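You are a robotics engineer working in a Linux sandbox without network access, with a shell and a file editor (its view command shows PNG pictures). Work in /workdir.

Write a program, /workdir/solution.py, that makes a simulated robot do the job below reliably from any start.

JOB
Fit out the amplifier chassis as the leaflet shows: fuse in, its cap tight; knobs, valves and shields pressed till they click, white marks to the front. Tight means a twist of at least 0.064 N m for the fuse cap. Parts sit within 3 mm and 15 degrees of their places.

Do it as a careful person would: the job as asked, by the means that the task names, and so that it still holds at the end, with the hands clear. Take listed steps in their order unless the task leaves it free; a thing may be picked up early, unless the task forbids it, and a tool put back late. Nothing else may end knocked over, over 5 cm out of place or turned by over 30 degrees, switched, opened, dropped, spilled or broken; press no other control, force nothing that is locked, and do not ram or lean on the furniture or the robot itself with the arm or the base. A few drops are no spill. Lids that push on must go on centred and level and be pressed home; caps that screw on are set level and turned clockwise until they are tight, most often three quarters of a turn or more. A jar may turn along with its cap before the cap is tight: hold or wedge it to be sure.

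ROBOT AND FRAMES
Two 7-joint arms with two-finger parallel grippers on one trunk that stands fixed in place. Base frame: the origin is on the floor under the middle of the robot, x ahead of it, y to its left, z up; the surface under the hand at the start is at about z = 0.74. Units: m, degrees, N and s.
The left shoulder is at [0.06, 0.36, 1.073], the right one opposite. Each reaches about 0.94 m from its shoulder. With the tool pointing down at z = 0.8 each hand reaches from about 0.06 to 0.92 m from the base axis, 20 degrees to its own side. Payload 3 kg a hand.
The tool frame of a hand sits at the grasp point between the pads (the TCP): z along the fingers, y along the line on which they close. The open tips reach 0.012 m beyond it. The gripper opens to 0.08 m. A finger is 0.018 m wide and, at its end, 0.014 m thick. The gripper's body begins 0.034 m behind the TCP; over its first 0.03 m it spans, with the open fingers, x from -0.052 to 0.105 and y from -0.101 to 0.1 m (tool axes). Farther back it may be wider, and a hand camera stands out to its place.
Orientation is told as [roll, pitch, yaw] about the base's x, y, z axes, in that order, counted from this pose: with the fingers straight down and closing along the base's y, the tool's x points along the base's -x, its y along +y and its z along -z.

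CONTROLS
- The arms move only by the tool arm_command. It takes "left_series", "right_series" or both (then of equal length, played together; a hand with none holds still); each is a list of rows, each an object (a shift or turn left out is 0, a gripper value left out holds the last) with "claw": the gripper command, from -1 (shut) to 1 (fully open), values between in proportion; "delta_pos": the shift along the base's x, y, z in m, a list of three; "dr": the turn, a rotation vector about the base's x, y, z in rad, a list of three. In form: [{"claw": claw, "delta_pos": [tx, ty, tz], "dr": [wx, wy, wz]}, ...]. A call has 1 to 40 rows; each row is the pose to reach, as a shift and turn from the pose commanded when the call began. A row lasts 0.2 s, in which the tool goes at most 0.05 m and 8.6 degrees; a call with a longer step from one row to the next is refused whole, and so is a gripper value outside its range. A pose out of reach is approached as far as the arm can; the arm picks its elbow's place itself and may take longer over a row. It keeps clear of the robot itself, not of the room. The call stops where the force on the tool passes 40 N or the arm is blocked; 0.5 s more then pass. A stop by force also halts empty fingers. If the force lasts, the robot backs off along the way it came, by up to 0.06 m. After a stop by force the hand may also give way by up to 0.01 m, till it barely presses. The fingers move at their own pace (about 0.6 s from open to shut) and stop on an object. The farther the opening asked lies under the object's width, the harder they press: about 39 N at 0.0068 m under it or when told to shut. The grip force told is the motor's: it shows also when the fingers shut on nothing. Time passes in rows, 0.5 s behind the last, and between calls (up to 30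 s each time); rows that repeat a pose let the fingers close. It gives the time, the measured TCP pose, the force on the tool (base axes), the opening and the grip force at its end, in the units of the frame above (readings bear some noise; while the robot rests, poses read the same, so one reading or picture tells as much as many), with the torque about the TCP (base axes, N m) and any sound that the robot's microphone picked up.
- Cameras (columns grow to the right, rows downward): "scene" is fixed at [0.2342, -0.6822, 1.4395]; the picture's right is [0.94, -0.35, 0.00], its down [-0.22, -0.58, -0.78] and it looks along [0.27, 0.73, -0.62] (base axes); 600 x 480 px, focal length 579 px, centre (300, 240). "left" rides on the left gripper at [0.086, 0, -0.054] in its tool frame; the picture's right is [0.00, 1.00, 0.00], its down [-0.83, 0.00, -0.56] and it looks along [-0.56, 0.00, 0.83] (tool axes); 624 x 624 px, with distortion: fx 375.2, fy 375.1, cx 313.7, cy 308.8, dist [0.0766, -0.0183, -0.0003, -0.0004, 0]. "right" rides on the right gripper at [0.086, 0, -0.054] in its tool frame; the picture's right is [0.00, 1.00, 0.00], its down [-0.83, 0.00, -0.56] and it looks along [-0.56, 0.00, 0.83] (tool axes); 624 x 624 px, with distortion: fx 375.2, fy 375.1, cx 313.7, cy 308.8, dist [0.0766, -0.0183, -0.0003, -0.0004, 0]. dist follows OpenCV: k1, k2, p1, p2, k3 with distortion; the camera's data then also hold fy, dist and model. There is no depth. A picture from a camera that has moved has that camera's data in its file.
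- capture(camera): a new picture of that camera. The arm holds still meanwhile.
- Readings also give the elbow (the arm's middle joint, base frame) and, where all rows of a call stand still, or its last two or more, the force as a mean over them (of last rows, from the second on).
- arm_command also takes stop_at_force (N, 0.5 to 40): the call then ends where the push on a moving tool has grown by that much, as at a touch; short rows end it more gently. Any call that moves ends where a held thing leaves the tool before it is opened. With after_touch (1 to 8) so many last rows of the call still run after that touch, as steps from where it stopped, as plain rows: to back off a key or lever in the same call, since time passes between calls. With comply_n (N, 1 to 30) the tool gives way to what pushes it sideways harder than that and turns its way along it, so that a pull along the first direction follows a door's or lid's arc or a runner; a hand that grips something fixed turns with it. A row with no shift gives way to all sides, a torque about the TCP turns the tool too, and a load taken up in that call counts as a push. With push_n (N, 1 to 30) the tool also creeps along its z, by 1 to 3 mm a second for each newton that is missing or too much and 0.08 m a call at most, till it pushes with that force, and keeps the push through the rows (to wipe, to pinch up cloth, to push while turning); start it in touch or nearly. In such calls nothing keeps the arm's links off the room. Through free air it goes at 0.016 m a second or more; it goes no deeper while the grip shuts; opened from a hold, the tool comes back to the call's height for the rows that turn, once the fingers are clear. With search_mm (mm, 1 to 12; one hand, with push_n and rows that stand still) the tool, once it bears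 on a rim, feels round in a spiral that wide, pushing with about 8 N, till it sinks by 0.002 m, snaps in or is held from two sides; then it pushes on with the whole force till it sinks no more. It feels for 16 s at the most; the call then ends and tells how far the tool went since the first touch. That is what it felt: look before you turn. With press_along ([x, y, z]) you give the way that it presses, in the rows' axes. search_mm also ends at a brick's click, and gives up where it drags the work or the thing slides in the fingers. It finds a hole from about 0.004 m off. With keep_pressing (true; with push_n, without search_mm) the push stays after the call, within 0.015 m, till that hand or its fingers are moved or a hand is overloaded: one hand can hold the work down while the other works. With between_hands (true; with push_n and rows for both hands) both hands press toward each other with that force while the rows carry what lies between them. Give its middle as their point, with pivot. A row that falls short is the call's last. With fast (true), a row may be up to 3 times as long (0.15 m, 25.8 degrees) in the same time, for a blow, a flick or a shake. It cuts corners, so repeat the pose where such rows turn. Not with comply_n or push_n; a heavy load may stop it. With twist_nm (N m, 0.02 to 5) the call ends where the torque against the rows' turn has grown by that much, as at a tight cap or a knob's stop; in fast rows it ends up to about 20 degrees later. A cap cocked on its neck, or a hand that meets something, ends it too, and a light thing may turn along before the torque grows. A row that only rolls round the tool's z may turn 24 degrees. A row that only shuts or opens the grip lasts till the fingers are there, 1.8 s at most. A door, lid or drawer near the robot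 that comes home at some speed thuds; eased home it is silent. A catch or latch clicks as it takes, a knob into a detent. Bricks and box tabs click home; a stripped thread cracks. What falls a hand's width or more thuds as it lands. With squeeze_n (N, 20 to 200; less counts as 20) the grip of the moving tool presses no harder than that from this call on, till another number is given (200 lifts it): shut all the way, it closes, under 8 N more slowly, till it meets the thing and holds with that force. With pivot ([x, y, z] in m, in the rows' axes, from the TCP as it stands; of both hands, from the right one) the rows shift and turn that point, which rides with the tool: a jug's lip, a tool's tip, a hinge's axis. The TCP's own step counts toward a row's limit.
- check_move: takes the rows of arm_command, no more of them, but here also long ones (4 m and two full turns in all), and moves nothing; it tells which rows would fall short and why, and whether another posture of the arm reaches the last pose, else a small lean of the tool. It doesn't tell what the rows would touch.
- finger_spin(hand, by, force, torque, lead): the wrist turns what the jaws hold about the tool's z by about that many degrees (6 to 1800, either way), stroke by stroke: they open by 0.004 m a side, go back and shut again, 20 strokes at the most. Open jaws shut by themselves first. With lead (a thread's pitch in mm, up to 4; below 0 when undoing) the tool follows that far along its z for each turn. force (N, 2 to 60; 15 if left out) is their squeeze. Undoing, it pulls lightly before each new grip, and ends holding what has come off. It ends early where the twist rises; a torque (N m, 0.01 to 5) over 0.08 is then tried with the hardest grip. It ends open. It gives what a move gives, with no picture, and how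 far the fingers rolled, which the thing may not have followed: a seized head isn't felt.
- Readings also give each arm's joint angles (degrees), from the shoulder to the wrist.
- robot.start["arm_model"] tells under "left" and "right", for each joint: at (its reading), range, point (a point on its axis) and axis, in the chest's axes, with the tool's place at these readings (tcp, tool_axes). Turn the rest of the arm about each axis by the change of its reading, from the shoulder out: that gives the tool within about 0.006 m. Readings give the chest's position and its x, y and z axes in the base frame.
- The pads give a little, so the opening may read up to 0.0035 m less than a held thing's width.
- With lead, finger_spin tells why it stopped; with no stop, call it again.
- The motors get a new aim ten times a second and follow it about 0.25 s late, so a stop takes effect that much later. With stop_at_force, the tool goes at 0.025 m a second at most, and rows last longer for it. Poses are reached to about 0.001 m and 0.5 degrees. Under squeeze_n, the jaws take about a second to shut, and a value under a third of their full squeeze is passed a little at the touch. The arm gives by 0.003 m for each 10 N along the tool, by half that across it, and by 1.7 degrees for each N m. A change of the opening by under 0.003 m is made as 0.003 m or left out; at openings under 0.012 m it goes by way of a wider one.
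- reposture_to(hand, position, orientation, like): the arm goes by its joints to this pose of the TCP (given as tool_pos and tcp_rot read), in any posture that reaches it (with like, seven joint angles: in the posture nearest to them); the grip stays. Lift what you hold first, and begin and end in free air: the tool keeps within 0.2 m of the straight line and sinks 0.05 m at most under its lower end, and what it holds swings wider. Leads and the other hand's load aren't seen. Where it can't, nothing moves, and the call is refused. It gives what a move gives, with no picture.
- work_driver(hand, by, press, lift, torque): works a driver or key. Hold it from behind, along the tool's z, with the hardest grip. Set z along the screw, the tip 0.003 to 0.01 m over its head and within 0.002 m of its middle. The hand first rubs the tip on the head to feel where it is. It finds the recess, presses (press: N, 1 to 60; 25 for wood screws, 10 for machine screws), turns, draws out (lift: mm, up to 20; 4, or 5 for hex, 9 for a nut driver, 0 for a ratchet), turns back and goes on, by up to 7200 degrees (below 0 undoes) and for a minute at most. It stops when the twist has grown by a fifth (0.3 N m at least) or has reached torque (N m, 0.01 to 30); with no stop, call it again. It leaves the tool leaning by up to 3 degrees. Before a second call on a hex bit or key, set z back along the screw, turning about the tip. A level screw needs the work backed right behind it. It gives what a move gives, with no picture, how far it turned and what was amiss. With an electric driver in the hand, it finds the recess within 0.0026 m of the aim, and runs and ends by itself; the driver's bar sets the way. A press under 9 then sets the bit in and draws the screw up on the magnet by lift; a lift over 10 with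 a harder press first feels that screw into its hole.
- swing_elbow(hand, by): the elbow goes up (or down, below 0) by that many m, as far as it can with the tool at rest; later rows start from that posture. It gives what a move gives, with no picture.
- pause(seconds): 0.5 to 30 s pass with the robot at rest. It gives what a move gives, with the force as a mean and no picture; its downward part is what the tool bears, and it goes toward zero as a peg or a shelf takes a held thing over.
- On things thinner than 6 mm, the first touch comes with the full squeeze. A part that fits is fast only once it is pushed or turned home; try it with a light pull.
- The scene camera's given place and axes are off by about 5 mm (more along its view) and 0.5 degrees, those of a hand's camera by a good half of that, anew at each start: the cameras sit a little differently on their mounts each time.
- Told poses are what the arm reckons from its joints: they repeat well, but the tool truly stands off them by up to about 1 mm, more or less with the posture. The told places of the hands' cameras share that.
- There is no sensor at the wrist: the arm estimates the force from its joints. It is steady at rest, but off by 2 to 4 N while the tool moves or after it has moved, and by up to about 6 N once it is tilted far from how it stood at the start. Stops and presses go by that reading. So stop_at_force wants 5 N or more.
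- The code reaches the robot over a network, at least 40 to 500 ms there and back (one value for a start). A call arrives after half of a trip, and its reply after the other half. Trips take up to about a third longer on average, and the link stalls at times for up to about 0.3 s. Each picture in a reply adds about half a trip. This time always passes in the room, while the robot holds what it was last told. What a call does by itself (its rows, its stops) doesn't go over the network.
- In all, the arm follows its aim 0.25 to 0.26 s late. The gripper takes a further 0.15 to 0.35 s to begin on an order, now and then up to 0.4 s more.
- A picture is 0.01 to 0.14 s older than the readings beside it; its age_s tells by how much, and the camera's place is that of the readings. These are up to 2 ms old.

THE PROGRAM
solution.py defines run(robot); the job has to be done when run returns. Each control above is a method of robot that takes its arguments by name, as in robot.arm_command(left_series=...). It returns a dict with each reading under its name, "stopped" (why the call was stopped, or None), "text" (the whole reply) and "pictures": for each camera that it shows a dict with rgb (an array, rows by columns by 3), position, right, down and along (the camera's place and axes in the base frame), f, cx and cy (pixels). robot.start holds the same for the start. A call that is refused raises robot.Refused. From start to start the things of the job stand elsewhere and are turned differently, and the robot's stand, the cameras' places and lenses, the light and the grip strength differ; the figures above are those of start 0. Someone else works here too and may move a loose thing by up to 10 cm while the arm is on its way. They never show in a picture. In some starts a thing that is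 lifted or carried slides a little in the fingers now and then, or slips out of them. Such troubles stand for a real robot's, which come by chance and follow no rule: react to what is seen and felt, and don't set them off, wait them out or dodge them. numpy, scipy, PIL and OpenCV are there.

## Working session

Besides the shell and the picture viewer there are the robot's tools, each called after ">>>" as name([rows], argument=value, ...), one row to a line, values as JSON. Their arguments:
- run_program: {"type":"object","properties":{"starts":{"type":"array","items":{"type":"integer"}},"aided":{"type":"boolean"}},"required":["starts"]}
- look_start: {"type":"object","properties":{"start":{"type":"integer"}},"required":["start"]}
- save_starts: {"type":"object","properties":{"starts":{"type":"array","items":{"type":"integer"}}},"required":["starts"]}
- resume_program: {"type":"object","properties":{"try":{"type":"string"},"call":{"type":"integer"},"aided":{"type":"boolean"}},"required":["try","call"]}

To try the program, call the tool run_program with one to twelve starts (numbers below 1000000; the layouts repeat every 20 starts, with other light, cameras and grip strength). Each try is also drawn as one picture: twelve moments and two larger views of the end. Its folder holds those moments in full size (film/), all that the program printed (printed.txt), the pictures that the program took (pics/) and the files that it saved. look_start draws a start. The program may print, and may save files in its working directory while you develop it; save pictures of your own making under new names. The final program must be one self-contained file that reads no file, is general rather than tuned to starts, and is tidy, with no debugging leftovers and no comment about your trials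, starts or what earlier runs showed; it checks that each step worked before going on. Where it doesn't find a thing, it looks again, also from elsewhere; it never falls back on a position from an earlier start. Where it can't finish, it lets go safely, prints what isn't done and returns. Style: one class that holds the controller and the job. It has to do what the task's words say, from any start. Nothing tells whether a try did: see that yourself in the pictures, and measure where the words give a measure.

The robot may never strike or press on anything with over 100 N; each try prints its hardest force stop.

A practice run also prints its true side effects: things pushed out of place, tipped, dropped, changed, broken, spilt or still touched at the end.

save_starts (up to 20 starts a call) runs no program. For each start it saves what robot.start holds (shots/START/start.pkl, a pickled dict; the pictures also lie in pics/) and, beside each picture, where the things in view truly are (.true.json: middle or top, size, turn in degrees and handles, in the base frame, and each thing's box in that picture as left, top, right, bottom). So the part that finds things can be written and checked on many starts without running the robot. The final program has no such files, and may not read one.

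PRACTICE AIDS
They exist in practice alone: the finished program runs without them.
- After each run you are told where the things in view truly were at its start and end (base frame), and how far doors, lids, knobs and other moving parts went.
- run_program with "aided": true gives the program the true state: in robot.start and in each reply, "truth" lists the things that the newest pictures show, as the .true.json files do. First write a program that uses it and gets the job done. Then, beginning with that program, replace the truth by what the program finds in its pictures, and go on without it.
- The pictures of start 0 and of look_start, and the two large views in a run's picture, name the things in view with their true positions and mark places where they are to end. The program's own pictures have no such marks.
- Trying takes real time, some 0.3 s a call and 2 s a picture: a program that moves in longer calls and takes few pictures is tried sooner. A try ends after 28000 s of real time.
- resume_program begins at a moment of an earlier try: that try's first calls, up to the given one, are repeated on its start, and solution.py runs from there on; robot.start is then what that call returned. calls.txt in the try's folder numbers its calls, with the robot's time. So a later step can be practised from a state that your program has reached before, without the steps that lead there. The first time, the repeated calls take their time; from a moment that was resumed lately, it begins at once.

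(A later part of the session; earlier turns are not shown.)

```bash
cd /workdir && cat dev/act.py
```

```text
SHOULDERS = {"left": np.array([0.06, 0.36, 1.073]), "right": np.array([0.06, -0.36, 1.073])}
PARKED = {"left": np.array([0.40, 0.50, 1.10, 0, 0, 0]), "right": np.array([0.40, -0.50, 1.10, 0, 0, 0])}
LEAFLET = [block((0.15 + 0.025 * k, 0.45), (-0.45, 0.45), (TABLE, 0.80 + 0.055 * k)) for k in range(5)]
RISE = np.array([0, 0, 1.0, 0, 0, 0])
YAWS = np.arange(-260, 261, 10.0)


def shell(*spans, step=0.007):
    points = block(*[np.linspace(a, b, int((b - a) / step) + 2) for a, b in spans])
    return points[((points == points.min(0)) | (points == points.max(0))).any(1) & (points[:, 2] > points[:, 2].min())]


BODY = np.vstack([shell((-0.02, 0.02), (-0.102, 0.102), (-0.075, -0.034)), shell((-0.052, -0.02), (-0.03, 0.03), (-0.082, -0.045)),
                  shell((0.078, 0.111), (-0.016, 0.016), (-0.083, -0.049)), shell((0.02, 0.08), (-0.008, 0.008), (-0.1, -0.07)),
                  lathe([(0.046, z) for z in (-0.107, -0.15, -0.2, -0.25)], 24)])
FINGER = shell((-0.01, 0.01), (0, 0.014), (-0.034, 0.012), step=0.005)
FINGER[:, 1] *= np.interp(FINGER[:, 2], (-0.022, 0.012), (1.86, 1))


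def hand_points(opening):
    finger = FINGER + (0, opening / 2, 0)
    return np.vstack([BODY, finger, finger * (1, -1, 1)])


def matrix(poses):
    """The tool's frames at poses given as position, roll, pitch and yaw."""
    poses = np.asarray(poses, float)
    frames = np.tile(np.eye(4), (*poses.shape[:-1], 1, 1))
    frames[..., :3, :3] = Rotation.from_euler("xyz", poses[..., 3:], degrees=True).as_matrix() * (-1, 1, -1)
    frames[..., :3, 3] = poses[..., :3]
    return frames


def heading(direction):
    return np.degrees(np.arctan2(direction[..., 1], direction[..., 0]))


def strain(hand, poses):
    """How awkward each pose is for the arm; infinite beyond its reach."""
    along = matrix(poses)[..., :3, 2]
    arm = poses[..., :3] - 0.207 * along - SHOULDERS[hand]
    span = np.hypot((arm * along).sum(-1), np.linalg.norm(np.cross(arm, along), axis=-1) - 0.088)
    twist = np.abs((heading(arm) - poses[..., 5]) * (1 if hand == "right" else -1) + 45)
    cost = 20 * np.maximum(span - 0.62, 0) + np.maximum(twist - 130, 0) / 30 + np.abs(poses[..., 5]) / 180
    return np.where((span < 0.712) & (twist < 160), cost, np.inf)


def hardship(hand, poses, opening, maps):
    """The strain of each pose, plus a cost for coming near the obstacles in the maps (of growing margin)."""
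    cost = strain(hand, poses)
    possible = np.isfinite(cost)
    if possible.any():
        points = carry(matrix(poses[possible]), hand_points(opening))
        for tops, penalty in zip(maps, (np.inf, 1.5, 1)):
            cost[possible] += np.where((points[..., 2] < level(tops, points)).any(1), penalty, 0)
    return cost


def gripped(tool, pose):
    """The part's pose in the tool's frame, centred between the pads as they force it to be."""
    grip = np.linalg.inv(tool) @ pose
    along = grip[:3, 2] * (1, 0, 1) / np.linalg.norm(grip[[0, 2], 2])
    across = np.cross(along, grip[:3, 0])
    across /= np.linalg.norm(across)
    grip[:3] = np.c_[np.cross(across, along), across, along, grip[:3, 3] * (1, 0, 1)]
    return grip


def lean(grip):
    """The tool's pitch at which the part stands upright."""
    return np.degrees(np.arctan2(grip[0, 2], -grip[2, 2]))


def placing(grip, foot, pitch, yaws):
    """The tool's poses that put the held part's foot there."""
    poses = np.array([(0, 0, 0, 0, pitch, yaw) for yaw in yaws], float)
    poses[:, :3] = foot - (matrix(poses) @ grip)[:, :3, 3]
    return poses


def mark_yaw(grip, front):
    """The tool's yaw at which the upright part's white mark points along front."""
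    return wrap(heading(front) - heading((matrix((0, 0, 0, 0, lean(grip), 0)) @ grip)[:3, 0]))


class Fitter:
    """Fits out the amplifier chassis with two arms, guided by the hands' cameras."""

    def __init__(self, robot):
        self.robot, self.state = robot, robot.start
        self.aim = {hand: np.r_[self.state[hand + "_tool_pos"], self.state[hand + "_tcp_rot"]] for hand in SHOULDERS}
        self.opening = dict.fromkeys(SHOULDERS, 0.08)
        self.lens = {hand: np.zeros(6) for hand in SHOULDERS}
        self.bench = self.chassis = None
        self.loose, self.fitted, self.mirages = [], [], []
        self.held = self.grip = None
        self.drift = np.zeros(6)

    # What stands where

    def fixed(self):
        return [carry(self.bench, piece) for piece in BENCH] + [carry(self.chassis, piece) for piece in [CASE] + FITTINGS]

    def obstacles(self, skip=None):
        parts = [solid(part) for part in self.loose + self.fitted if part is not skip and part is not self.held]
        return self.fixed() + [carry(self.bench, piece) for piece in LEAFLET] + parts

    def maps(self, skip=None):
        solids = self.obstacles(skip)
        return [relief(solids, margin) for margin in (0.002, 0.005, 0.009)]

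    def forget(self, part):
        self.loose = [other for other in self.loose if other is not part]

    def seat(self, place, height):
        return carry(self.chassis, [(*place, height)])[0]

    def front(self):
        return -self.chassis[:3, 0]

    # Moving

    def measured(self, hand):
        pose = np.r_[self.state[hand + "_tool_pos"], self.state[hand + "_tcp_rot"]]
        pose[5] = self.aim[hand][5] + wrap(pose[5] - self.aim[hand][5])
        return pose

    def path(self, start, goals, step, turn=8.0):
        poses = []
        for goal in goals:
            count = int(max(np.linalg.norm(goal[:3] - start[:3]) / step, np.linalg.norm(goal[3:] - start[3:]) / turn)) + 1
            poses += list(np.linspace(start, goal, count + 1)[1:])
            start = goal
        return poses

    def rows(self, hand, poses):
        turns = Rotation.from_matrix(matrix(poses)[:, :3, :3] @ matrix(self.aim[hand])[:3, :3].T).as_rotvec()
        return [{"delta_pos": (pose[:3] - self.aim[hand][:3]).tolist(), "dr": turn.tolist()} for pose, turn in zip(poses, turns)]

    def send(self, hand, poses, opening=None, **options):
        """Plays the poses as one call, and tells whether the hand got to the last."""
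        rows = self.rows(hand, poses)
        if opening is not None:
            self.opening[hand] = opening
            rows = [dict(row, claw=opening / 0.04 - 1) for row in rows]
        self.state = self.robot.arm_command(**{hand + "_series": rows}, **options)
        self.aim[hand] = poses[-1].copy()
        error = self.measured(hand) - poses[-1]
        arrived = not self.state["stopped"] and np.linalg.norm(error[:3]) < 0.003 and np.abs(error[3:]).max() < 2
        if not arrived:
            self.aim[hand] += error
        return arrived

    def move(self, hand, *goals, step=0.045, **options):
        poses = self.path(self.aim[hand], goals, step)
        return all(self.send(hand, poses[k:k + 40], **options) for k in range(0, len(poses), 40))

    def hold(self, hand, rows=1, **options):
        return self.send(hand, [self.aim[hand]] * rows, **options)

    def rise(self, hand, by):
        goal = self.aim[hand] + by * RISE
        return self.move(hand, goal, step=0.025) or not self.state["stopped"] and self.move(hand, goal, step=0.025)

    def reachable(self, hand, goals):
        poses = self.path(self.aim[hand], goals, 0.3, 60)
        return "every row is in reach" in self.robot.check_move(**{hand + "_series": self.rows(hand, poses)})["text"]

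    def route(self, hand, start, goal):
        """Up, across above everything in the way, and down."""
        points = np.vstack([hand_points(self.opening[hand]), hand_points(0.08)[len(BODY):]])
        if self.held:
            points = np.vstack([points, carry(self.grip, self.held.kind.hull)])
        flat = np.array([start] + self.path(start, [goal], 0.012, 4)) * (1 - RISE)
        points = carry(matrix(flat), points)
        height = 0.003 + (np.maximum(level(relief(self.obstacles(), 0.012), points), 0.825) - points[..., 2]).max()
        return [flat[0] + max(height, start[2]) * RISE, flat[-1] + max(height, goal[2]) * RISE, goal]

    def travel(self, hand, goal, opening=None):
        for other in SHOULDERS:
            if other != hand and np.linalg.norm((self.aim[other] - PARKED[other])[:3]) > 0.03 and goal is not PARKED[hand]:
                self.travel(other, PARKED[other])
        up, across, down = self.route(hand, self.aim[hand], goal)
        if opening is None:
            return self.move(hand, up, across, down)
        return (up[2] - self.aim[hand][2] < 0.002 or self.move(hand, up)) and self.move(hand, across, down, opening=opening)

    def holding(self, hand):
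        return abs(self.state[hand + "_gripper_width"] - self.held.kind.width) < min(0.004, self.held.kind.width / 2)

    # Looking

    def picture(self, hand):
        view = make_view(self.robot.capture(camera=hand)["pictures"][hand], self.state[hand + "_gripper_width"])
        mask_fingers(mounted(view, self.lens[hand]))
        self.drift = np.r_[view.tool[:3, 3] - self.measured(hand)[:3], 0, 0, 0]
        view.ground = relief(self.fixed())
        classify(view, self.chassis)
        return view

    def look(self, hand, eye, pitch, yaw=0):
        """A picture from this place, or from as near it as the arm gets."""
        pose = np.array([0, 0, 0, 0, pitch, yaw], float)
        pose[:3] = eye - (matrix(pose) @ MOUNT)[:3, 3]
        for _ in range(40):
            if np.isinf(strain(hand, pose)):
                inward = (SHOULDERS[hand] - pose[:3])[:2]
                pose[:2] += 0.005 * inward / np.linalg.norm(inward)
        self.travel(hand, pose, opening=0.08)
        return self.picture(hand)

    def survey(self, hand, x=-0.14, ys=(0.33, 0.18, 0.03), pitch=15):
        side = 1 if hand == "left" else -1
        return [self.look(hand, carry(self.bench, [(x, side * y, 1.05)])[0], pitch, heading(self.bench[:3, 0])) for y in ys]

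    def follow_chassis(self, frame):
        for part in self.fitted:
            part.pose = frame @ np.linalg.inv(self.chassis) @ part.pose
        self.chassis = frame

    def locate(self, hand, view):
        """Brings the chassis' frame in line with the ticks in this picture."""
        frame, _, ticks = calibrate([view], self.chassis, self.lens[hand], 1, 0.005)
        if ticks:
            self.follow_chassis(frame)
        return ticks

    def get_bearings(self):
        """Finds the chassis, calibrates both hands' cameras on it and lists the parts."""
        self.chassis = self.bench = find_chassis([make_view(self.state["pictures"][hand], 0.08) for hand in SHOULDERS])[0]
        views = []
        for hand, side in (("left", 1), ("right", -1)):
            for _ in range(3):
                mine = self.survey(hand)
                self.chassis = self.bench = find_chassis(views + mine)[0] if not views else self.chassis
                for yaw in (-80 * side, 30 * side):
                    eye = self.seat((-0.03, 0.02 + 0.02 * side), 0.98) - 0.1 * upright(UP, yaw)[:3, 0]
                    mine.append(self.look(hand, eye, -5, yaw))
                frame, lens, ticks = calibrate(mine, self.chassis, self.lens[hand], 0, 0.012)
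                if ticks >= 15:
                    break
            else:
                return False
            self.chassis, self.bench, self.lens[hand] = frame, frame, lens
            views += [mounted(view, lens) for view in mine]
        for view in views:
            view.ground = relief(self.fixed())
            classify(view, self.chassis)
        self.take_stock(views)
        return True

    def take_stock(self, views):
        """Checks the loose parts against the pictures, and looks in them for those that are missing."""
        self.loose = [part for part in self.loose if observe(views, part, 2) > 0.3]
        for anywhere in (False, True):
            known = self.loose + self.fitted
            missing = [name for name, kind in KINDS.items() for _ in kind.places[sum(part.name == name for part in known):]]
            covered = [carry(self.chassis, piece) for piece in FITTINGS + LABELS] + [solid(part) for part in known + self.mirages]
            found = detect(masked(views, covered), missing, views[0].ground, self.bench, anywhere) if missing else []
            for part in found:
                observe(views, part, 1)
            self.loose += found

    def search(self, name):
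        """The next loose part of this kind; looks for it again, also from elsewhere, if there is none."""
        for stands in ([], [{}], [dict(x=-0.26, ys=(0.36, 0.12), pitch=20), dict(x=0.0, ys=(0.36, 0.12), pitch=25)]):
            if stands:
                self.take_stock([view for hand in SHOULDERS for stand in stands for view in self.survey(hand, **stand)])
            parts = [part for part in self.loose if part.name == name]
            if parts:
                return max(parts, key=lambda part: (part.pose[2, 3] > PLATE - 0.005, attitude(part.pose) == "standing", -part.pose[0, 3]))
        return None

    # Planning

    def grasps(self, part, pitches):
        """The tool's poses that straddle the part near its upper end."""
        kind, way = part.kind, attitude(part.pose)
        point = carry(part.pose, [(kind.length - kind.grip if way == "inverted" else kind.grip) * UP])[0]
        yaws = YAWS
        if way == "lying":
            yaws = heading(part.pose[:3, 2]) + np.arange(-360, 361, 180)
        poses = np.array([(*point, 0, pitch, yaw) for pitch in pitches for yaw in yaws])
        floor = point[2] - kind.radius - 0.001 if way == "lying" else solid(part)[:, 2].min()
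        poses[:, 2] += np.maximum(floor + 0.0028 - carry(matrix(poses), FINGER)[..., 2].min(1), 0)
        return poses

    def stations(self, part):
        """Free level spots on the board and the chassis to set a part down on."""
        spots = carry(self.bench, block(np.arange(-0.165, 0.09, 0.005), np.arange(-0.33, 0.33, 0.005), [0]))
        spots[:, 2] = level(relief(self.obstacles(part)), spots)
        around = level(relief(self.obstacles(part), 0.001), spots[:, None] + lathe([(r, 0) for r in (0.008, 0.016, part.kind.radius + 0.012)]))
        spots = spots[(np.ptp(around, axis=1) < 0.001) & (np.abs(spots[:, 2:] - (BOARD, PLATE)).min(1) < 0.001)]
        room = relief(self.obstacles(part), 0.045)
        chosen = []
        for spot in sorted(spots, key=lambda spot: (level(room, spot) > spot[2] + 0.02) + np.linalg.norm((spot - self.seat((-0.13, 0), 0))[:2])):
            if all(np.linalg.norm(spot - other) > 0.05 for other in chosen):
                chosen.append(spot)
        return chosen[:12]

    def transfers(self, part, feet, way, maps, final):
        """The ways to take the part and put it down standing or lying with its foot at one of these points, the easiest first."""
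        kind, found = part.kind, []
        turning = way != attitude(part.pose)
        takes = self.grasps(part, np.arange(-45, 56, 5) if turning else (0, -10, -20, -30, 15))
        for hand in SHOULDERS:
            costs = hardship(hand, takes, kind.width + 0.014, maps) + np.abs(takes[:, 4]) / 15
            for k in np.argsort(costs)[:min(np.isfinite(costs).sum(), 150 if final else 30)]:
                grip = gripped(matrix(takes[k]), part.pose)
                pitch = lean(grip) if way == "standing" else lean(grip) - np.copysign(90, lean(grip))
                if abs(pitch) > (35 if final else 70):
                    continue
                yaws = YAWS if final else YAWS[::2]
                if final and kind.marked:
                    yaws = mark_yaw(grip, self.front()) + np.array([-360, 0, 360])
                for foot in feet:
                    puts = placing(grip, foot, pitch, yaws)
                    if not final:
                        puts[:, 2] += np.maximum(foot[2] - (way == "lying") * kind.radius + 0.0028 - carry(matrix(puts), FINGER)[..., 2].min(1), 0)
                    total = costs[k] + hardship(hand, puts, kind.width + 0.008, maps) + abs(pitch) / 15 + np.abs(yaws - takes[k, 5]) / 360
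                    total += (kind.marked and final) * (grip[0, 0] < 0.3) * 0.7
                    found += [Item(cost=cost, hand=hand, take=takes[k], put=put, grip=grip, way=way, final=final)
                              for cost, put in zip(total, puts) if cost < np.inf]
        return sorted(found, key=lambda transfer: transfer.cost)

    def plans(self, part, place, maps, stops):
        """First transfers that lead to the seat by way of so many stops on the bench."""
        if not stops:
            if attitude(part.pose) == "standing":
                yield from self.transfers(part, [self.seat(place, part.kind.home)], "standing", maps, True)[:40:4]
            return
        for way in ("standing", "lying")[:stops]:
            feet = np.array(self.stations(part)) + (way == "lying") * part.kind.radius * UP
            tried = []
            for transfer in self.transfers(part, feet, way, maps, False):
                pose = matrix(transfer.put) @ transfer.grip
                turn = pose[:3, 2 if way == "lying" else 0] * (way == "lying" or part.kind.marked)
                if len(tried) < 12 and all(np.linalg.norm(pose[:3, 3] - foot) > 0.03 or np.linalg.norm(turn - other) > 0.7 for foot, other in tried):
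                    tried.append((pose[:3, 3], turn))
                    if next(self.plans(Item(**{**vars(part), "pose": pose}), place, maps, stops - 1), None):
                        yield transfer

    def plan(self, part, place):
        maps = self.maps(part)
        for stops in range(3):
            for transfer in self.plans(part, place, maps, stops):
                take, put = transfer.take, transfer.put
                if self.reachable(transfer.hand, [take + 0.1 * RISE, take, take + 0.1 * RISE, put + 0.07 * RISE, put]):
                    return transfer
        return None

    # Handling

    def take(self, part, transfer):
        """Goes down on the part under the camera's eye, and grips it; gives up if it isn't as planned."""
        hand, kind, planned, views = transfer.hand, part.kind, part.pose, []
        pose = transfer.take.copy()
        for height in (0.10, 0.035):
            if not (self.move(hand, pose + height * RISE) if views else self.travel(hand, pose + height * RISE, kind.width + 0.014)):
                return False
            views.append(self.picture(hand))
            before = part.pose
            if observe(views[-1:], part, 3 / len(views)) < 0.3 or np.linalg.norm(middle(kind, part.pose) - middle(kind, before)) > 0.012 / len(views) ** 2:
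                self.forget(part)
                self.robot.pause(seconds=3)
                return False
            pose[:2] = (transfer.take[:3] + middle(kind, part.pose) - middle(kind, planned))[:2]
        observe(views, part, 1)
        telling = 2 if attitude(planned) == "lying" or not kind.marked else 0
        if np.linalg.norm(middle(kind, part.pose) - middle(kind, planned)) > 0.005 or part.pose[:3, telling] @ planned[:3, telling] < 0.99:
            return False
        grasps = self.grasps(part, [pose[4]])
        pose[:3] = grasps[0, :3]
        if attitude(part.pose) == "lying":
            pose = grasps[np.abs(grasps[:, 5] - pose[5]).argmin()]
        if not self.move(hand, pose - self.drift + 0.03 * RISE, pose - self.drift, step=0.01, stop_at_force=10):
            self.rise(hand, 0.04)
            return False
        self.hold(hand, opening=0.0)
        self.held = part
        if not self.holding(hand):
            self.let_go(hand, lost=True)
            return False
        view = self.picture(hand)
        part.pose = view.tool @ gripped(view.tool, part.pose)
        part.pose = refine([view], kind, part.pose, (0.5, 0.2, 0.2, 0.2, 0.7, 0, 3), FINE, kind.grip, view.tool[:3, :3], faces=False)
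        self.grip = gripped(view.tool, part.pose)
        return True

    def let_go(self, hand, lost=False):
        part = self.held
        part.pose = matrix(self.measured(hand) + self.drift) @ self.grip if not lost else part.pose
        self.hold(hand, opening=part.kind.width + 0.008)
        self.held = self.grip = None
        if lost:
            self.forget(part)
        self.rise(hand, 0.04)

    def check_grip(self, hand):
        """Looks at the held part and at the chassis behind it; tells whether the part is still there."""
        if not self.holding(hand):
            return False
        view = self.picture(hand)
        self.locate(hand, view)
        pose, fit = track_held(view, self.held.kind, view.tool @ self.grip)
        self.grip = gripped(view.tool, pose)
        return True

    def aligned(self, foot, yaw, marked):
        """The pose to command so that the held part stands upright on this point, near this yaw."""
        if marked:
            yaw += wrap(mark_yaw(self.grip, self.front()) - yaw)
        return placing(self.grip, foot, lean(self.grip), [yaw])[0] - self.drift

    def foot_height(self, hand):
        return (matrix(self.measured(hand) + self.drift) @ self.grip)[2, 3]

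    def set_down(self, transfer):
        hand, kind = transfer.hand, self.held.kind
        goal = matrix(transfer.put) @ transfer.grip
        if not self.travel(hand, transfer.put + 0.02 * RISE) or not self.check_grip(hand):
            return self.let_go(hand, lost=True)
        pose = self.aligned(goal[:3, 3], transfer.put[5], False) if transfer.way == "standing" else transfer.put
        self.move(hand, pose + 0.008 * RISE)
        self.move(hand, pose - 0.0015 * RISE, step=0.001, stop_at_force=5)
        self.let_go(hand)

    def enter(self, hand, place, yaw):
        """Lines the held part up over its seat and feels it in, as far as it goes without force."""
        kind = self.held.kind
        above = level(relief(self.obstacles()), self.seat(place, 0)) + 0.014
        if not self.travel(hand, self.aligned(self.seat(place, above), yaw, kind.marked)):
            return False
        for _ in range(3):
            if not self.check_grip(hand):
                return False
            pose = self.aligned(self.seat(place, above), yaw, kind.marked)
            if np.linalg.norm((pose - self.aim[hand]) / (0.0015, 0.0015, 0.003, 2, 2, 6)) < 1:
                break
            self.move(hand, pose)
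        bottom = kind.home + (0.004 if self.held.name == "fuse" else 0)
        self.move(hand, pose, pose - (above - bottom) * RISE, step=0.002, stop_at_force=6)
        for options in (dict(rows=5, push_n=kind.push / 3 or 6), dict(rows=3, push_n=10, search_mm=5)):
            if self.holding(hand) and self.foot_height(hand) > kind.rim - 0.0035:
                self.hold(hand, press_along=[0, 0, -1], **options)
                self.aim[hand] = self.measured(hand)
        return self.holding(hand) and self.foot_height(hand) < kind.rim - 0.003

    def press(self, hand, place):
        """Turns the white mark to the front, if it has slipped, and pushes the part home."""
        kind = self.held.kind
        if kind.marked and self.check_grip(hand):
            turn = wrap(mark_yaw(self.grip, self.front()) - self.aim[hand][5])
            if abs(turn) > 5:
                foot = (matrix(self.aim[hand]) @ self.grip)[:3, 3]
                self.move(hand, placing(self.grip, foot, self.aim[hand][4], [self.aim[hand][5] + turn])[0])
        self.move(hand, self.aim[hand] - (self.foot_height(hand) - kind.home + 0.012) * RISE, step=0.001, stop_at_force=kind.push)

    def tighten(self, hand, part):
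        """Screws the cap down, stroke by stroke, until the pads' twist has risen twice in a row."""
        twists = []
        start = np.r_[self.seat(HOLDER, 0.8345), 0, 0, heading(-self.front()) + 5] - self.drift
        self.move(hand, start + 0.04 * RISE, opening=0.03)
        for _ in range(20):
            self.move(hand, start, opening=0.029, step=0.02)
            self.hold(hand, opening=0.0)
            self.send(hand, [start - np.eye(6)[5] * turn for turn in (16, 32, 48, 65, 65, 65)])
            twists.append(self.state[hand + "_wrist_torque"][2])
            self.hold(hand, opening=0.029)
            tight = len(twists) > 6 and min(twists[-2:]) > np.median(twists[:5]) + 0.1
            if tight:
                break
        self.rise(hand, 0.04)
        return tight

    def seated(self, hand, part, place, slack=0.0):
        """Looks whether the released part sits home on its place with its mark to the front."""
        view = self.picture(hand)
        self.locate(hand, view)
        kind, start = part.kind, part.pose
        poses = np.array([upright(self.seat(place, kind.home + height), heading(start[:3, 0])) for height in np.arange(-0.001, 0.02, 0.001)])
        pose = poses[quality([view], kind, poses, paint=False).argmax()]
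        pose = refine([view], kind, pose, (0.3, 0.3, 0.5, 0.3, 0.3, 0, 0), FINE, paint=False, faces=False)
        if kind.marked:
            pose = refine([view], kind, find_mark([view], kind, pose, 0.3), (0.3, 0.3, 0.3, 0.3, 0.3, 0, 3), FINE[3:], faces=False)
        part.pose, fit = pose, quality([view], kind, pose[None])[0]
        askew = abs(wrap(heading(pose[:3, 0]) - heading(self.front()))) * kind.marked
        print("   seated?", round(fit, 2), round(1000 * (pose[2, 3] - kind.home), 1), round(askew, 1))
        return fit > 0.3 and pose[2, 3] < kind.home + slack + 0.002 and askew < 10

    def fit(self, name, place):
        for _ in range(10):
            part = self.search(name)
            transfer = part and self.plan(part, place)
            if not transfer:
                return False
            hand = transfer.hand
            if not self.take(part, transfer):
                continue
            if not transfer.final:
                self.set_down(transfer)
                continue
            if self.enter(hand, place, transfer.put[5]) and part.kind.push:
                self.press(hand, place)
            self.let_go(hand, lost=not self.holding(hand))
            if not any(other is part for other in self.loose):
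                continue
            if name == "fuse cap" and not (self.seated(hand, part, place, 0.003) and self.tighten(hand, part)):
                continue
            if self.seated(hand, part, place):
                self.forget(part)
                self.fitted.append(part)
                return True
        return False

    def run(self):
        steps = [(name, place) for name, kind in KINDS.items() for place in kind.places]
        undone = []
        if not self.get_bearings():
            print("Not done: nothing is fitted, the chassis wasn't found.")
            return
        for name, place in steps:
            if any(place == other for _, other in undone) or not self.fit(name, place):
                undone.append((name, place))
        for hand in SHOULDERS:
            self.travel(hand, PARKED[hand])
        print("Not done: " + ", ".join(name for name, _ in undone) if undone else "All parts are fitted.")


def run(robot):
    Fitter(robot).run()
```

```bash
cd /workdir && cat dev/debug.py && cat dev/lg.py && ls runs/014_start144 | head -20 && cat dev/data.py
```

```text
# ---- development add-on
import pickle, time, functools
np.set_printoptions(precision=2, suppress=True, linewidth=170)
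LOG = open("log.txt", "w", buffering=1)
SUMMARY = []
_print = print
def print(*a): _print(*a, file=LOG)
NAMES={'black pointer knob':'black knob','red pointer knob':'red knob','long fuse':'fuse','fuse cap':'fuse cap','small valve':'small valve','valve shield':'shield','rectifier valve':'rectifier','power valve':'power valve'}
def pp(pose): return f"[{' '.join(f'{1000*v:.1f}' for v in pose[:3])} | {' '.join(f'{v:.1f}' for v in pose[3:])}]"
def describe(self, part, pose=None):
    pose = part.pose if pose is None else pose
    c = middle(part.kind, pose); rel = (np.linalg.inv(self.chassis) @ np.r_[c, 1])[:3] * 1000
    tilt = np.degrees(np.arccos(np.clip(pose[2, 2], -1, 1)))
    s = f"{part.name} rel {np.round(rel, 1)} tilt {tilt:.1f} mark {heading(pose[:3, 0 if tilt < 45 else 2]):.0f}"
    T = [t for t in getattr(self, "truth", []) if NAMES.get(t["name"]) == part.name]
    if T:
        t = min(T, key=lambda t: np.linalg.norm(c - t["centre"])); s += f" | err {np.round((c - t['centre']) * 1000, 1)} true tilt {t['tilt']} mark {wrap(t['yaw'] - 90):.0f}"
    return s
def patch(name):
    def deco(f):
        old = getattr(Fitter, name)
        setattr(Fitter, name, lambda self, *a, **k: f(self, functools.partial(old, self), *a, **k))
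    return deco
@patch("send")
def _(self, old, hand, poses, opening=None, **o):
    r = old(hand, poses, opening, **o); st = self.state
    extra = [l for l in st["text"].split("\n") if not l.startswith(("left_", "right_", "chest", "time_s", "left joints", "right joints"))]
    print(f"    t={st['time_s']:.1f} {hand[0]} n{len(poses)} {pp(poses[-1])} err {pp(self.measured(hand) - poses[-1])} F {st[hand + '_wrist_force']} Tz {st[hand + '_wrist_torque'][2]} w {st[hand + '_gripper_width']}", opening if opening is not None else "", o or "", extra or "", "" if r else "NOT")
    if st.get("truth"): self.truth = st["truth"]
    if "heard" in st["text"] and "snap" not in st["text"]: SUMMARY.append(f"t={st['time_s']:.0f} {[l for l in extra if 'heard' in l]}")
    return r
@patch("picture")
def _(self, old, hand):
    cap = self.robot.capture
    class Spy:
        def capture(_, camera):
            r = cap(camera=camera); self.last = r
            if r.get("truth"): self.truth = r["truth"]
            return r
    robot, self.robot = self.robot, Spy()
    try: view = old(hand)
    finally: self.robot = robot
    self.shots = getattr(self, "shots", -1) + 1; self.view = view
    pic = dict(self.last["pictures"][hand]); pic["rgb"] = cv2.imencode(".png", pic["rgb"])[1] if SAVE else None
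    pickle.dump(dict(pic=pic, hand=hand, w=view.opening, lens=self.lens[hand], chassis=self.chassis, bench=self.bench, truth=self.last.get("truth"), grip=self.grip,
                     held=self.held and self.held.name, loose=[(p.name, p.pose) for p in self.loose], fitted=[(p.name, p.pose) for p in self.fitted]), open(f"v{self.shots:03d}.pkl", "wb"))
    print(f"    picture {self.shots} drift {self.drift[:3] * 1000}")
    return view
_observe = observe
def observe(views, part, spread):
    q = _observe(views, part, spread); print(f"   observe x{len(views)} q {q:.2f}", describe(ME, part)); return q
_track = track_held
def track_held(view, kind, pose):
    new, q = _track(view, kind, pose)
    a, b = gripped(view.tool, pose), gripped(view.tool, new)
    d = (b - a)[:3, 3] * 1000; sp = wrap(mark_yaw(b, np.eye(3)[0]) - mark_yaw(a, np.eye(3)[0])) * kind.marked
    print(f"   track q {q:.2f} foot shift {d} lean {lean(a):.1f}->{lean(b):.1f} spin {sp:.1f}", describe(ME, ME.held, new))
    if np.abs(d).max() > 1.5 or abs(sp) > 5: SUMMARY.append(f"t={ME.state['time_s']:.0f} slid {ME.held.name} {np.round(d, 1)} lean {lean(b) - lean(a):.0f} spin {sp:.0f}")
    return new, q
_calibrate = calibrate
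def calibrate(views, frame, lens, trust, reach):
    r = _calibrate(views, frame, lens, trust, reach)
    print(f"   ticks {r[2]} shift {(r[0] - frame)[:2, 3] * 1000} yaw {heading(r[0][:3, 0]):.2f}", "" if trust else r[1] * 1000); return r
@patch("plan")
def _(self, old, part, place):
    t0 = time.time(); r = old(part, place)
    print(f"  plan {time.time() - t0:.1f}s", describe(self, part), r and f"{r.hand} cost {r.cost:.1f} {r.way} final {r.final} {pp(r.take)} -> {pp(r.put)}")
    self.tries += 1
    return r
@patch("reachable")
def _(self, old, hand, goals):
    r = old(hand, goals)
    if not r: print("   unreachable", hand, pp(goals[1]), pp(goals[-1]))
    return r
@patch("take_stock")
def _(self, old, views):
    t0 = time.time(); old(views); print(f"  stock {time.time() - t0:.0f}s: {len(self.loose)} loose"); SUMMARY.append(f"t={self.state['time_s']:.0f} stock {len(self.loose)}+{len(self.fitted)}")
@patch("fit")
def _(self, old, name, place):
    print("==", name, place); self.tries = 0; r = old(name, place)
    if not r or self.tries > 1: SUMMARY.append(f"t={self.state['time_s']:.0f} {name} {place} {'ok' if r else 'FAILED'} after {self.tries} plans")
    return r
SAVE = True
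def run(robot):
    global ME
    ME = Fitter(robot); t0 = time.time()
    try: ME.run()
    finally:
        _print("; ".join(SUMMARY)); _print(f"fitted {len(ME.fitted)} sim {ME.state['time_s']:.0f}s real {time.time() - t0:.0f}s")
import sys,re,glob
# lg.py run step [all]
f=glob.glob(f'runs/{sys.argv[1]}*/log.txt')[0] if '/' not in sys.argv[1] else sys.argv[1]
steps=re.split(r'(?m)^(?===)',open(f).read())
for n in sys.argv[2].split(','):
    for l in steps[int(n)].split('\n'):
        if 'all' not in sys.argv:
            if l.startswith('    t=') and not re.search(r'stop_at|push_n|NOT|heard',l): continue
            if 'observe x6' in l or 'observe x10' in l or 'observe x4' in l: continue
            if l.startswith('    picture'): print('p'+l.split()[1],end=''); continue
        l=re.sub(r"the force on the tool changed.*","",l); l=l.replace("'press_along': [0, 0, -1], ","").replace('stop_at_force','stop').replace(' foot shift','').replace('true tilt','T').replace('-0.0 ','0 ').replace('.0 ',' ')
        print(re.sub(r' +',' ',l)[:210])
calls.txt
film
film.png
log.txt
pics
printed.txt
solution.py
v000.pkl
v001.pkl
v002.pkl
v003.pkl
v004.pkl
v005.pkl
v006.pkl
v007.pkl
v008.pkl
v009.pkl
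v010.pkl
v011.pkl
v012.pkl
import sys,glob,pickle; sys.path.insert(0,'dev')
from see import *
np.set_printoptions(precision=2,suppress=True,linewidth=170)
NAMES={'black pointer knob':'black knob','red pointer knob':'red knob','long fuse':'fuse','fuse cap':'fuse cap','small valve':'small valve','valve shield':'shield','rectifier valve':'rectifier','power valve':'power valve'}
CAL={**{(r,h[0]):v for (r,h),v in pickle.load(open('dev/cal.pkl','rb')).items()},**pickle.load(open('dev/cal13.pkl','rb'))}
def load(f):
    d=pickle.load(open(f,'rb')); v=make_view(d['pic'],d['w']); v.meta=d; v.file=f
    lens,fr=CAL[f.rsplit('/',1)[0],d['hand'][0]][:2]; mounted(v,lens); mask_fingers(v); v.frame=upright((*fr[:2],0),fr[2]); v.ground=GR.setdefault(tuple(fr),None) if GR.get(tuple(fr)) is not None else relief([carry(v.frame,s) for s in BENCH+[CASE]+FITTINGS]); GR[tuple(fr)]=v.ground; return v
GR={}
def truths(vs):
    out={}
    for v in vs:
        for t in v.meta['truth']:
            if t['name'] in NAMES:
                k=(t['name'],*np.round(np.array(t['centre'])/0.001).astype(int))
                if not any(k[0]==o[0] and np.abs(np.array(k[1:])-o[1:]).max()<6 for o in out): out[k]=dict(t,name=NAMES[t['name']])
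    return list(out.values())
def sheet(ims, cols, out):
    h, w = max(i.shape[0] for i in ims), max(i.shape[1] for i in ims)
    ims = [cv2.copyMakeBorder(i, 0, h - i.shape[0], 0, w - i.shape[1], 0) for i in ims]
    while len(ims) % cols: ims.append(np.zeros_like(ims[0]))
    cv2.imwrite(out, np.vstack([np.hstack(ims[i:i + cols]) for i in range(0, len(ims), cols)]))
def draw(view, kind, pose, scale=3, size=None, text=''):
    p,t,w,sg=edge_probes(kind,pose[None],view.eye,True); px=project(view,p[0])
    c = (px.min(0) + px.max(0)) / 2
    if size is None: size = np.minimum(px.max(0) - px.min(0) + 24,400).astype(int)
    o = (c - np.array(size) / 2)
    M = np.array([[scale, 0, -o[0] * scale], [0, scale, -o[1] * scale]], np.float32)
    im = cv2.warpAffine((view.rgb / 255.) ** 0.7 * 255 * (0.6 + 0.4 * view.free[..., None]), M, (int(size[0] * scale), int(size[1] * scale)), flags=cv2.INTER_CUBIC).clip(0, 255).astype(np.uint8)
    for p, ww, s in zip(px, w[0], sg[0]):
        if ww > 1e-4: cv2.circle(im, tuple(((p - o) * scale * 16).astype(int)), 16, (255, 0, 255) if s else (0, 255, 0), -1, cv2.LINE_AA, 4)
    im=im[::-1, ::-1, ::-1].copy(); cv2.putText(im,text,(3,12),0,0.4,(0,255,255),1); return im
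def tpose(t): return upright((*t['centre'][:2],t['foot_top_z'][0]),t['yaw']-90)
```

View /workdir/start0/pics/000_scene.png

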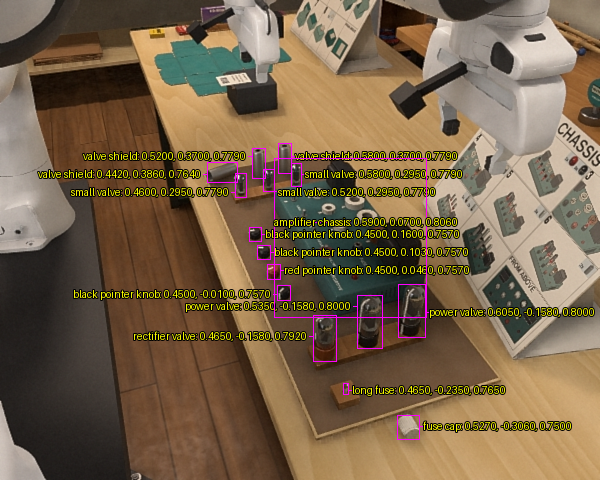

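```bash
cd /workdir && python dev/lg.py 014 1,8 | cut -c1-230 | head -70; cat runs/014_start144/printed.txt | head -20
```

```text
== black knob (-0.055, 0.11)
 unreachable left [499.4 8.2 767.4 | 0 0 0.0] [584.6 30.8 821 | 0 -0.5 -1.0]
 unreachable left [499.4 8.2 767.4 | 0 0 10.0] [584.6 30.8 821 | 0 -0.6 9.0]
 unreachable left [499.4 8.2 767.4 | 0 0 20.0] [584.6 30.8 821 | 0 -0.7 19.0]
 unreachable left [499.4 8.2 767.4 | 0 -10 0.0] [584.6 30.8 821 | 0 -10.5 -1.0]
 unreachable left [499.4 8.2 767.4 | 0 -10 10.0] [584.6 30.8 821 | 0 -10.6 9.0]
 unreachable left [499.4 8.2 767.4 | 0 -10 20.0] [584.6 30.8 821 | 0 -10.7 19.0]
 plan 11.3s black knob rel [-140.3 87.3 758.9] tilt 0.9 mark -179 | err [-0.6 -1.9 1.9] T 0 mark -180 left cost 4 standing final True [499.4 8.2 767.7 | 0 -20 -30.0] -> [584.6 30.8 821.3 | 0 -20.1 -31.0]
p10 observe x1 q 1.24 black knob rel [-141.2 87.9 758.9] tilt 0.9 mark 180 | err [-1.5 -1.3 1.9] T 0 mark -180
p11 observe x1 q 1.19 black knob rel [-142.3 88.4 758.8] tilt 0.7 mark 180 | err [-2.7 -0.8 1.8] T 0 mark -180
 observe x2 q 1.21 black knob rel [-141.3 88. 758.4] tilt 0.6 mark -180 | err [-1.7 -1.3 1.4] T 0 mark -180
 t=67.4 l n5 [498.9 9.6 768 | 0 -20 -30.0] err [0 -0.4 0.2 | 0.3 0.3 0.0] F [1.2, -0.3, -0.5] Tz 0.1 w 0.0356 {'stop': 10} 
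p12p13 ticks 7 shift [-0.47 -2.86] yaw -0.00 
 track q 1.13 [-0.27 -0. 0.3 ] lean -19.3->-19.5 spin 3.2 black knob rel [-54.9 111.9 840.1] tilt 0.6 mark 177 | err [-1.7 -1.2 0.1] T 1 mark 176
p14 ticks 7 shift [ 0.1 -0.04] yaw -0.02 
 track q 1.08 [-0.27 -0. 0.19] lean -19.5->-19.8 spin -3 black knob rel [-54.4 109.8 839.9] tilt 0.8 mark -177 | err [-1.1 -1.3 0.9] T 1 mark 179
 t=75 l n15 [584.7 29.3 822.9 | 0 -19.8 -33.2] err [-0.1 -0.2 11.2 | 0 -0.3 -0.0] F [0.5, -1.0, 0.2] Tz 0.12 w 0.0208 {'stop': 6} ["stopped in row 12 (left hand): 
 t=76.6 l n5 [584.6 29.1 834.1 | 0 -20.1 -33.2] err [0.2 0 -0.1 | 0 0.3 0.0] F [-2.1, 1.1, 9.9] Tz 0.11 w 0.0208 {'push_n': 10.0} 
 t=79.1 l n3 [584.8 29.1 834 | 0 -19.8 -33.2] err [-0.7 0.7 -9.5 | 0.1 -0.9 0.0] F [-0.7, -0.5, 2.7] Tz 0.22 w 0.0208 {'push_n': 10, 'search_mm': 5} ['the left tool went since the first touch: [-0.0005, 0.0005,
p15 ticks 4 shift [-0.38 0.03] yaw -0.05 
 track q 0.83 [-0.14 -0. 0.13] lean -19.8->-20.3 spin 0.8 black knob rel [-55.2 110.2 814.1] tilt 0.5 mark 179 | err [-1.2 -1.8 0.1] T 0 mark 176
 t=82.9 l n14 [584.1 29.8 810.9 | 0.1 -20.7 -33.2] err [0.1 0.3 12.3 | -0.2 -0.5 0.1] F [-8.0, 4.3, 26.5] Tz 0.28 w 0.0208 {'stop': 30} ['heard: snap'] NOT
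 t=86.3 l n2 [584.2 30.1 863.2 | -0.1 -21.2 -33.1] err [0.3 -0.1 -12.2 | 0 0.5 0.1] F [0.4, -0.5, -1.8] Tz 0.04 w 0.0287 NOT
p16 ticks 8 shift [0.47 0.35] yaw 0.03 
 seated? 0.97 0.4 3.9

== small valve (-0.006, 0.11)
 plan 0.4s small valve rel [-11. 225.4 779.4] tilt 0.3 mark -164 | err [-1.2 -1.9 0.4] T 0 mark -165 left cost 1.1 standing final True [628.9 143.1 797.7 | 0 0 0.0] -> [633.6 27.7 848 | 0 -0.3 -15.6]
p59 observe x1 q 1.08 small valve rel [-10.4 224.8 779.4] tilt 0.3 mark -166 | err [-0.7 -2.5 0.4] T 0 mark -165
p60 observe x1 q 1.11 small valve rel [-11.1 224.9 779.2] tilt 0.1 mark -166 | err [-1.4 -2.4 0.2] T 0 mark -165
 observe x2 q 1.10 small valve rel [-10.8 224.9 779. ] tilt 0 mark -166 | err [-1.1 -2.4 0. ] T 0 mark -165
 t=301.5 l n5 [629.8 143.4 798 | 0 0 0.0] err [0.4 0.4 -0.8 | 0 0 -0.1] F [0.7, -0.7, -0.3] Tz 0.08 w 0.034 {'stop': 10} 
p61p62 ticks 7 shift [-0.56 -0.4 ] yaw -0.19 
 track q 0.89 [ 0.14 -0. -0.05] lean 0.7->0.6 spin 1.6 small valve rel [ -5.9 109.7 851.1] tilt 0.5 mark 178 | err [-1.5 -2. 0.1] T 0 mark 178
 t=308.4 l n12 [634.6 28.8 848 | 0 0.6 -14.7] err [0.3 0 5.2 | 0.1 0.1 -0.2] F [0.6, -0.8, -0.4] Tz 0.13 w 0.0198 {'stop': 6} ["stopped in row 12 (left hand): 
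 t=309.9 l n5 [634.9 28.8 853.2 | 0.1 0.7 -14.9] err [0.1 -0.1 0.1 | 0 -0.1 0.0] F [-3.1, 1.7, 9.6] Tz 0.14 w 0.0198 {'push_n': 10.0} 
 t=326.8 l n3 [635 28.7 853.3 | 0.1 0.6 -14.9] err [1.5 -0.4 -5 | -0.5 -1.7 -0.5] F [1.3, -1.5, 7.4] Tz -0.02 w 0.0198 {'push_n': 10, 'search_mm': 5} ['the left tool went since the first touch: [0.0016, -0.0005
p63 ticks 7 shift [0.21 0.18] yaw -0.06 
 track q 1.08 [ 3.5 0. -0.28] lean 0.6->-6.5 spin -1.1 small valve rel [ -3.5 109.7 830.1] tilt 5.6 mark -180 | err [-0.2 -1.8 -0.9] T 5 mark 178
 t=330.3 l n13 [636.5 28.3 835.8 | -0.4 -1.1 -15.4] err [-0.3 0.1 11.4 | 0.2 -0.1 0.0] F [-9.7, 5.9, 29.3] Tz -0.02 w 0.0198 {'stop': 30} ['heard: snap'] NOT
 t=333.8 l n2 [636.2 28.4 887.2 | -0.2 -1.2 -15.4] err [-1.1 0.4 -15.8 | -0.2 0.6 -0.1] F [-0.1, -0.1, 0.7] Tz -0.13 w 0.0281 NOT
p64 ticks 7 shift [0.13 0.11] yaw -0.08 
 seated? 0.98 -0.4 1.0

t=34 stock 15+0; t=139 stock 13+2; t=190 black knob (-0.055, 0.0) ok after 3 plans; t=214 fuse (-0.006, -0.075) FAILED after 1 plans; t=327 slid small valve [ 3.5  0.  -0.3] lean -7 spin -1
fitted 13 sim 500s real 662s
```

```bash
cd /workdir && grep -n "def \|fuse\|cap" dev/aided1.py | head -60
```

```text
15:    "fuse": Item(t="long fuse", length=0.032, radius=0.003, grip=0.032, rim=0.8206, home=0.8045, marked=False),
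16:    "fuse cap": Item(t="fuse cap", length=0.024, radius=0.0105, grip=0.021, rim=0.821, home=0.816, marked=False),
23:         + [("fuse", (-0.006, -0.075)), ("fuse cap", (-0.006, -0.075))]
37:def axes(rpy):
41:def wrap(a):
45:def shell(x, y, z, step=0.006):
55:    def __init__(self, robot):
71:    def track(self, r):
88:    def parts(self):
96:    def chassis(self):
100:    def measured(self, hand):
105:    def rows(self, start, poses):
109:    def path(self, start, goals, step=0.045, turn=8.0):
118:    def send(self, hand, poses, opening=None, **options):
134:    def move(self, hand, *goals, step=0.045, **options):
138:    def hold(self, hand, n=1, **options):
141:    def reachable(self, hand, goals):
147:    def obstacles(self, skip=None):
155:    def clearance(self, pose, opening, world):
162:    def strain(self, hand, pose):
170:    def options(self, hand, point, pitch, yaws, opening, world):
181:    def plan(self, part, seat):
193:                if part.name == "fuse cap": put[yaws != 0] = np.inf
205:    def clear_for(self, hand):
210:    def travel(self, hand, goal, below=0.0, **options):
217:    def snap(self, hand, name=None):
218:        r = self.robot.capture(camera=hand)
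223:    def inhand(self, hand, part, tag):
230:    def fit(self, n, name, place):
268:        down = put.copy(); down[2] = k.home + k.grip + (0 if name == "fuse" else -0.002)
273:        force = {"fuse": 8, "fuse cap": 8}.get(name, 28)
291:    def run(self):
308:def run(robot):
```

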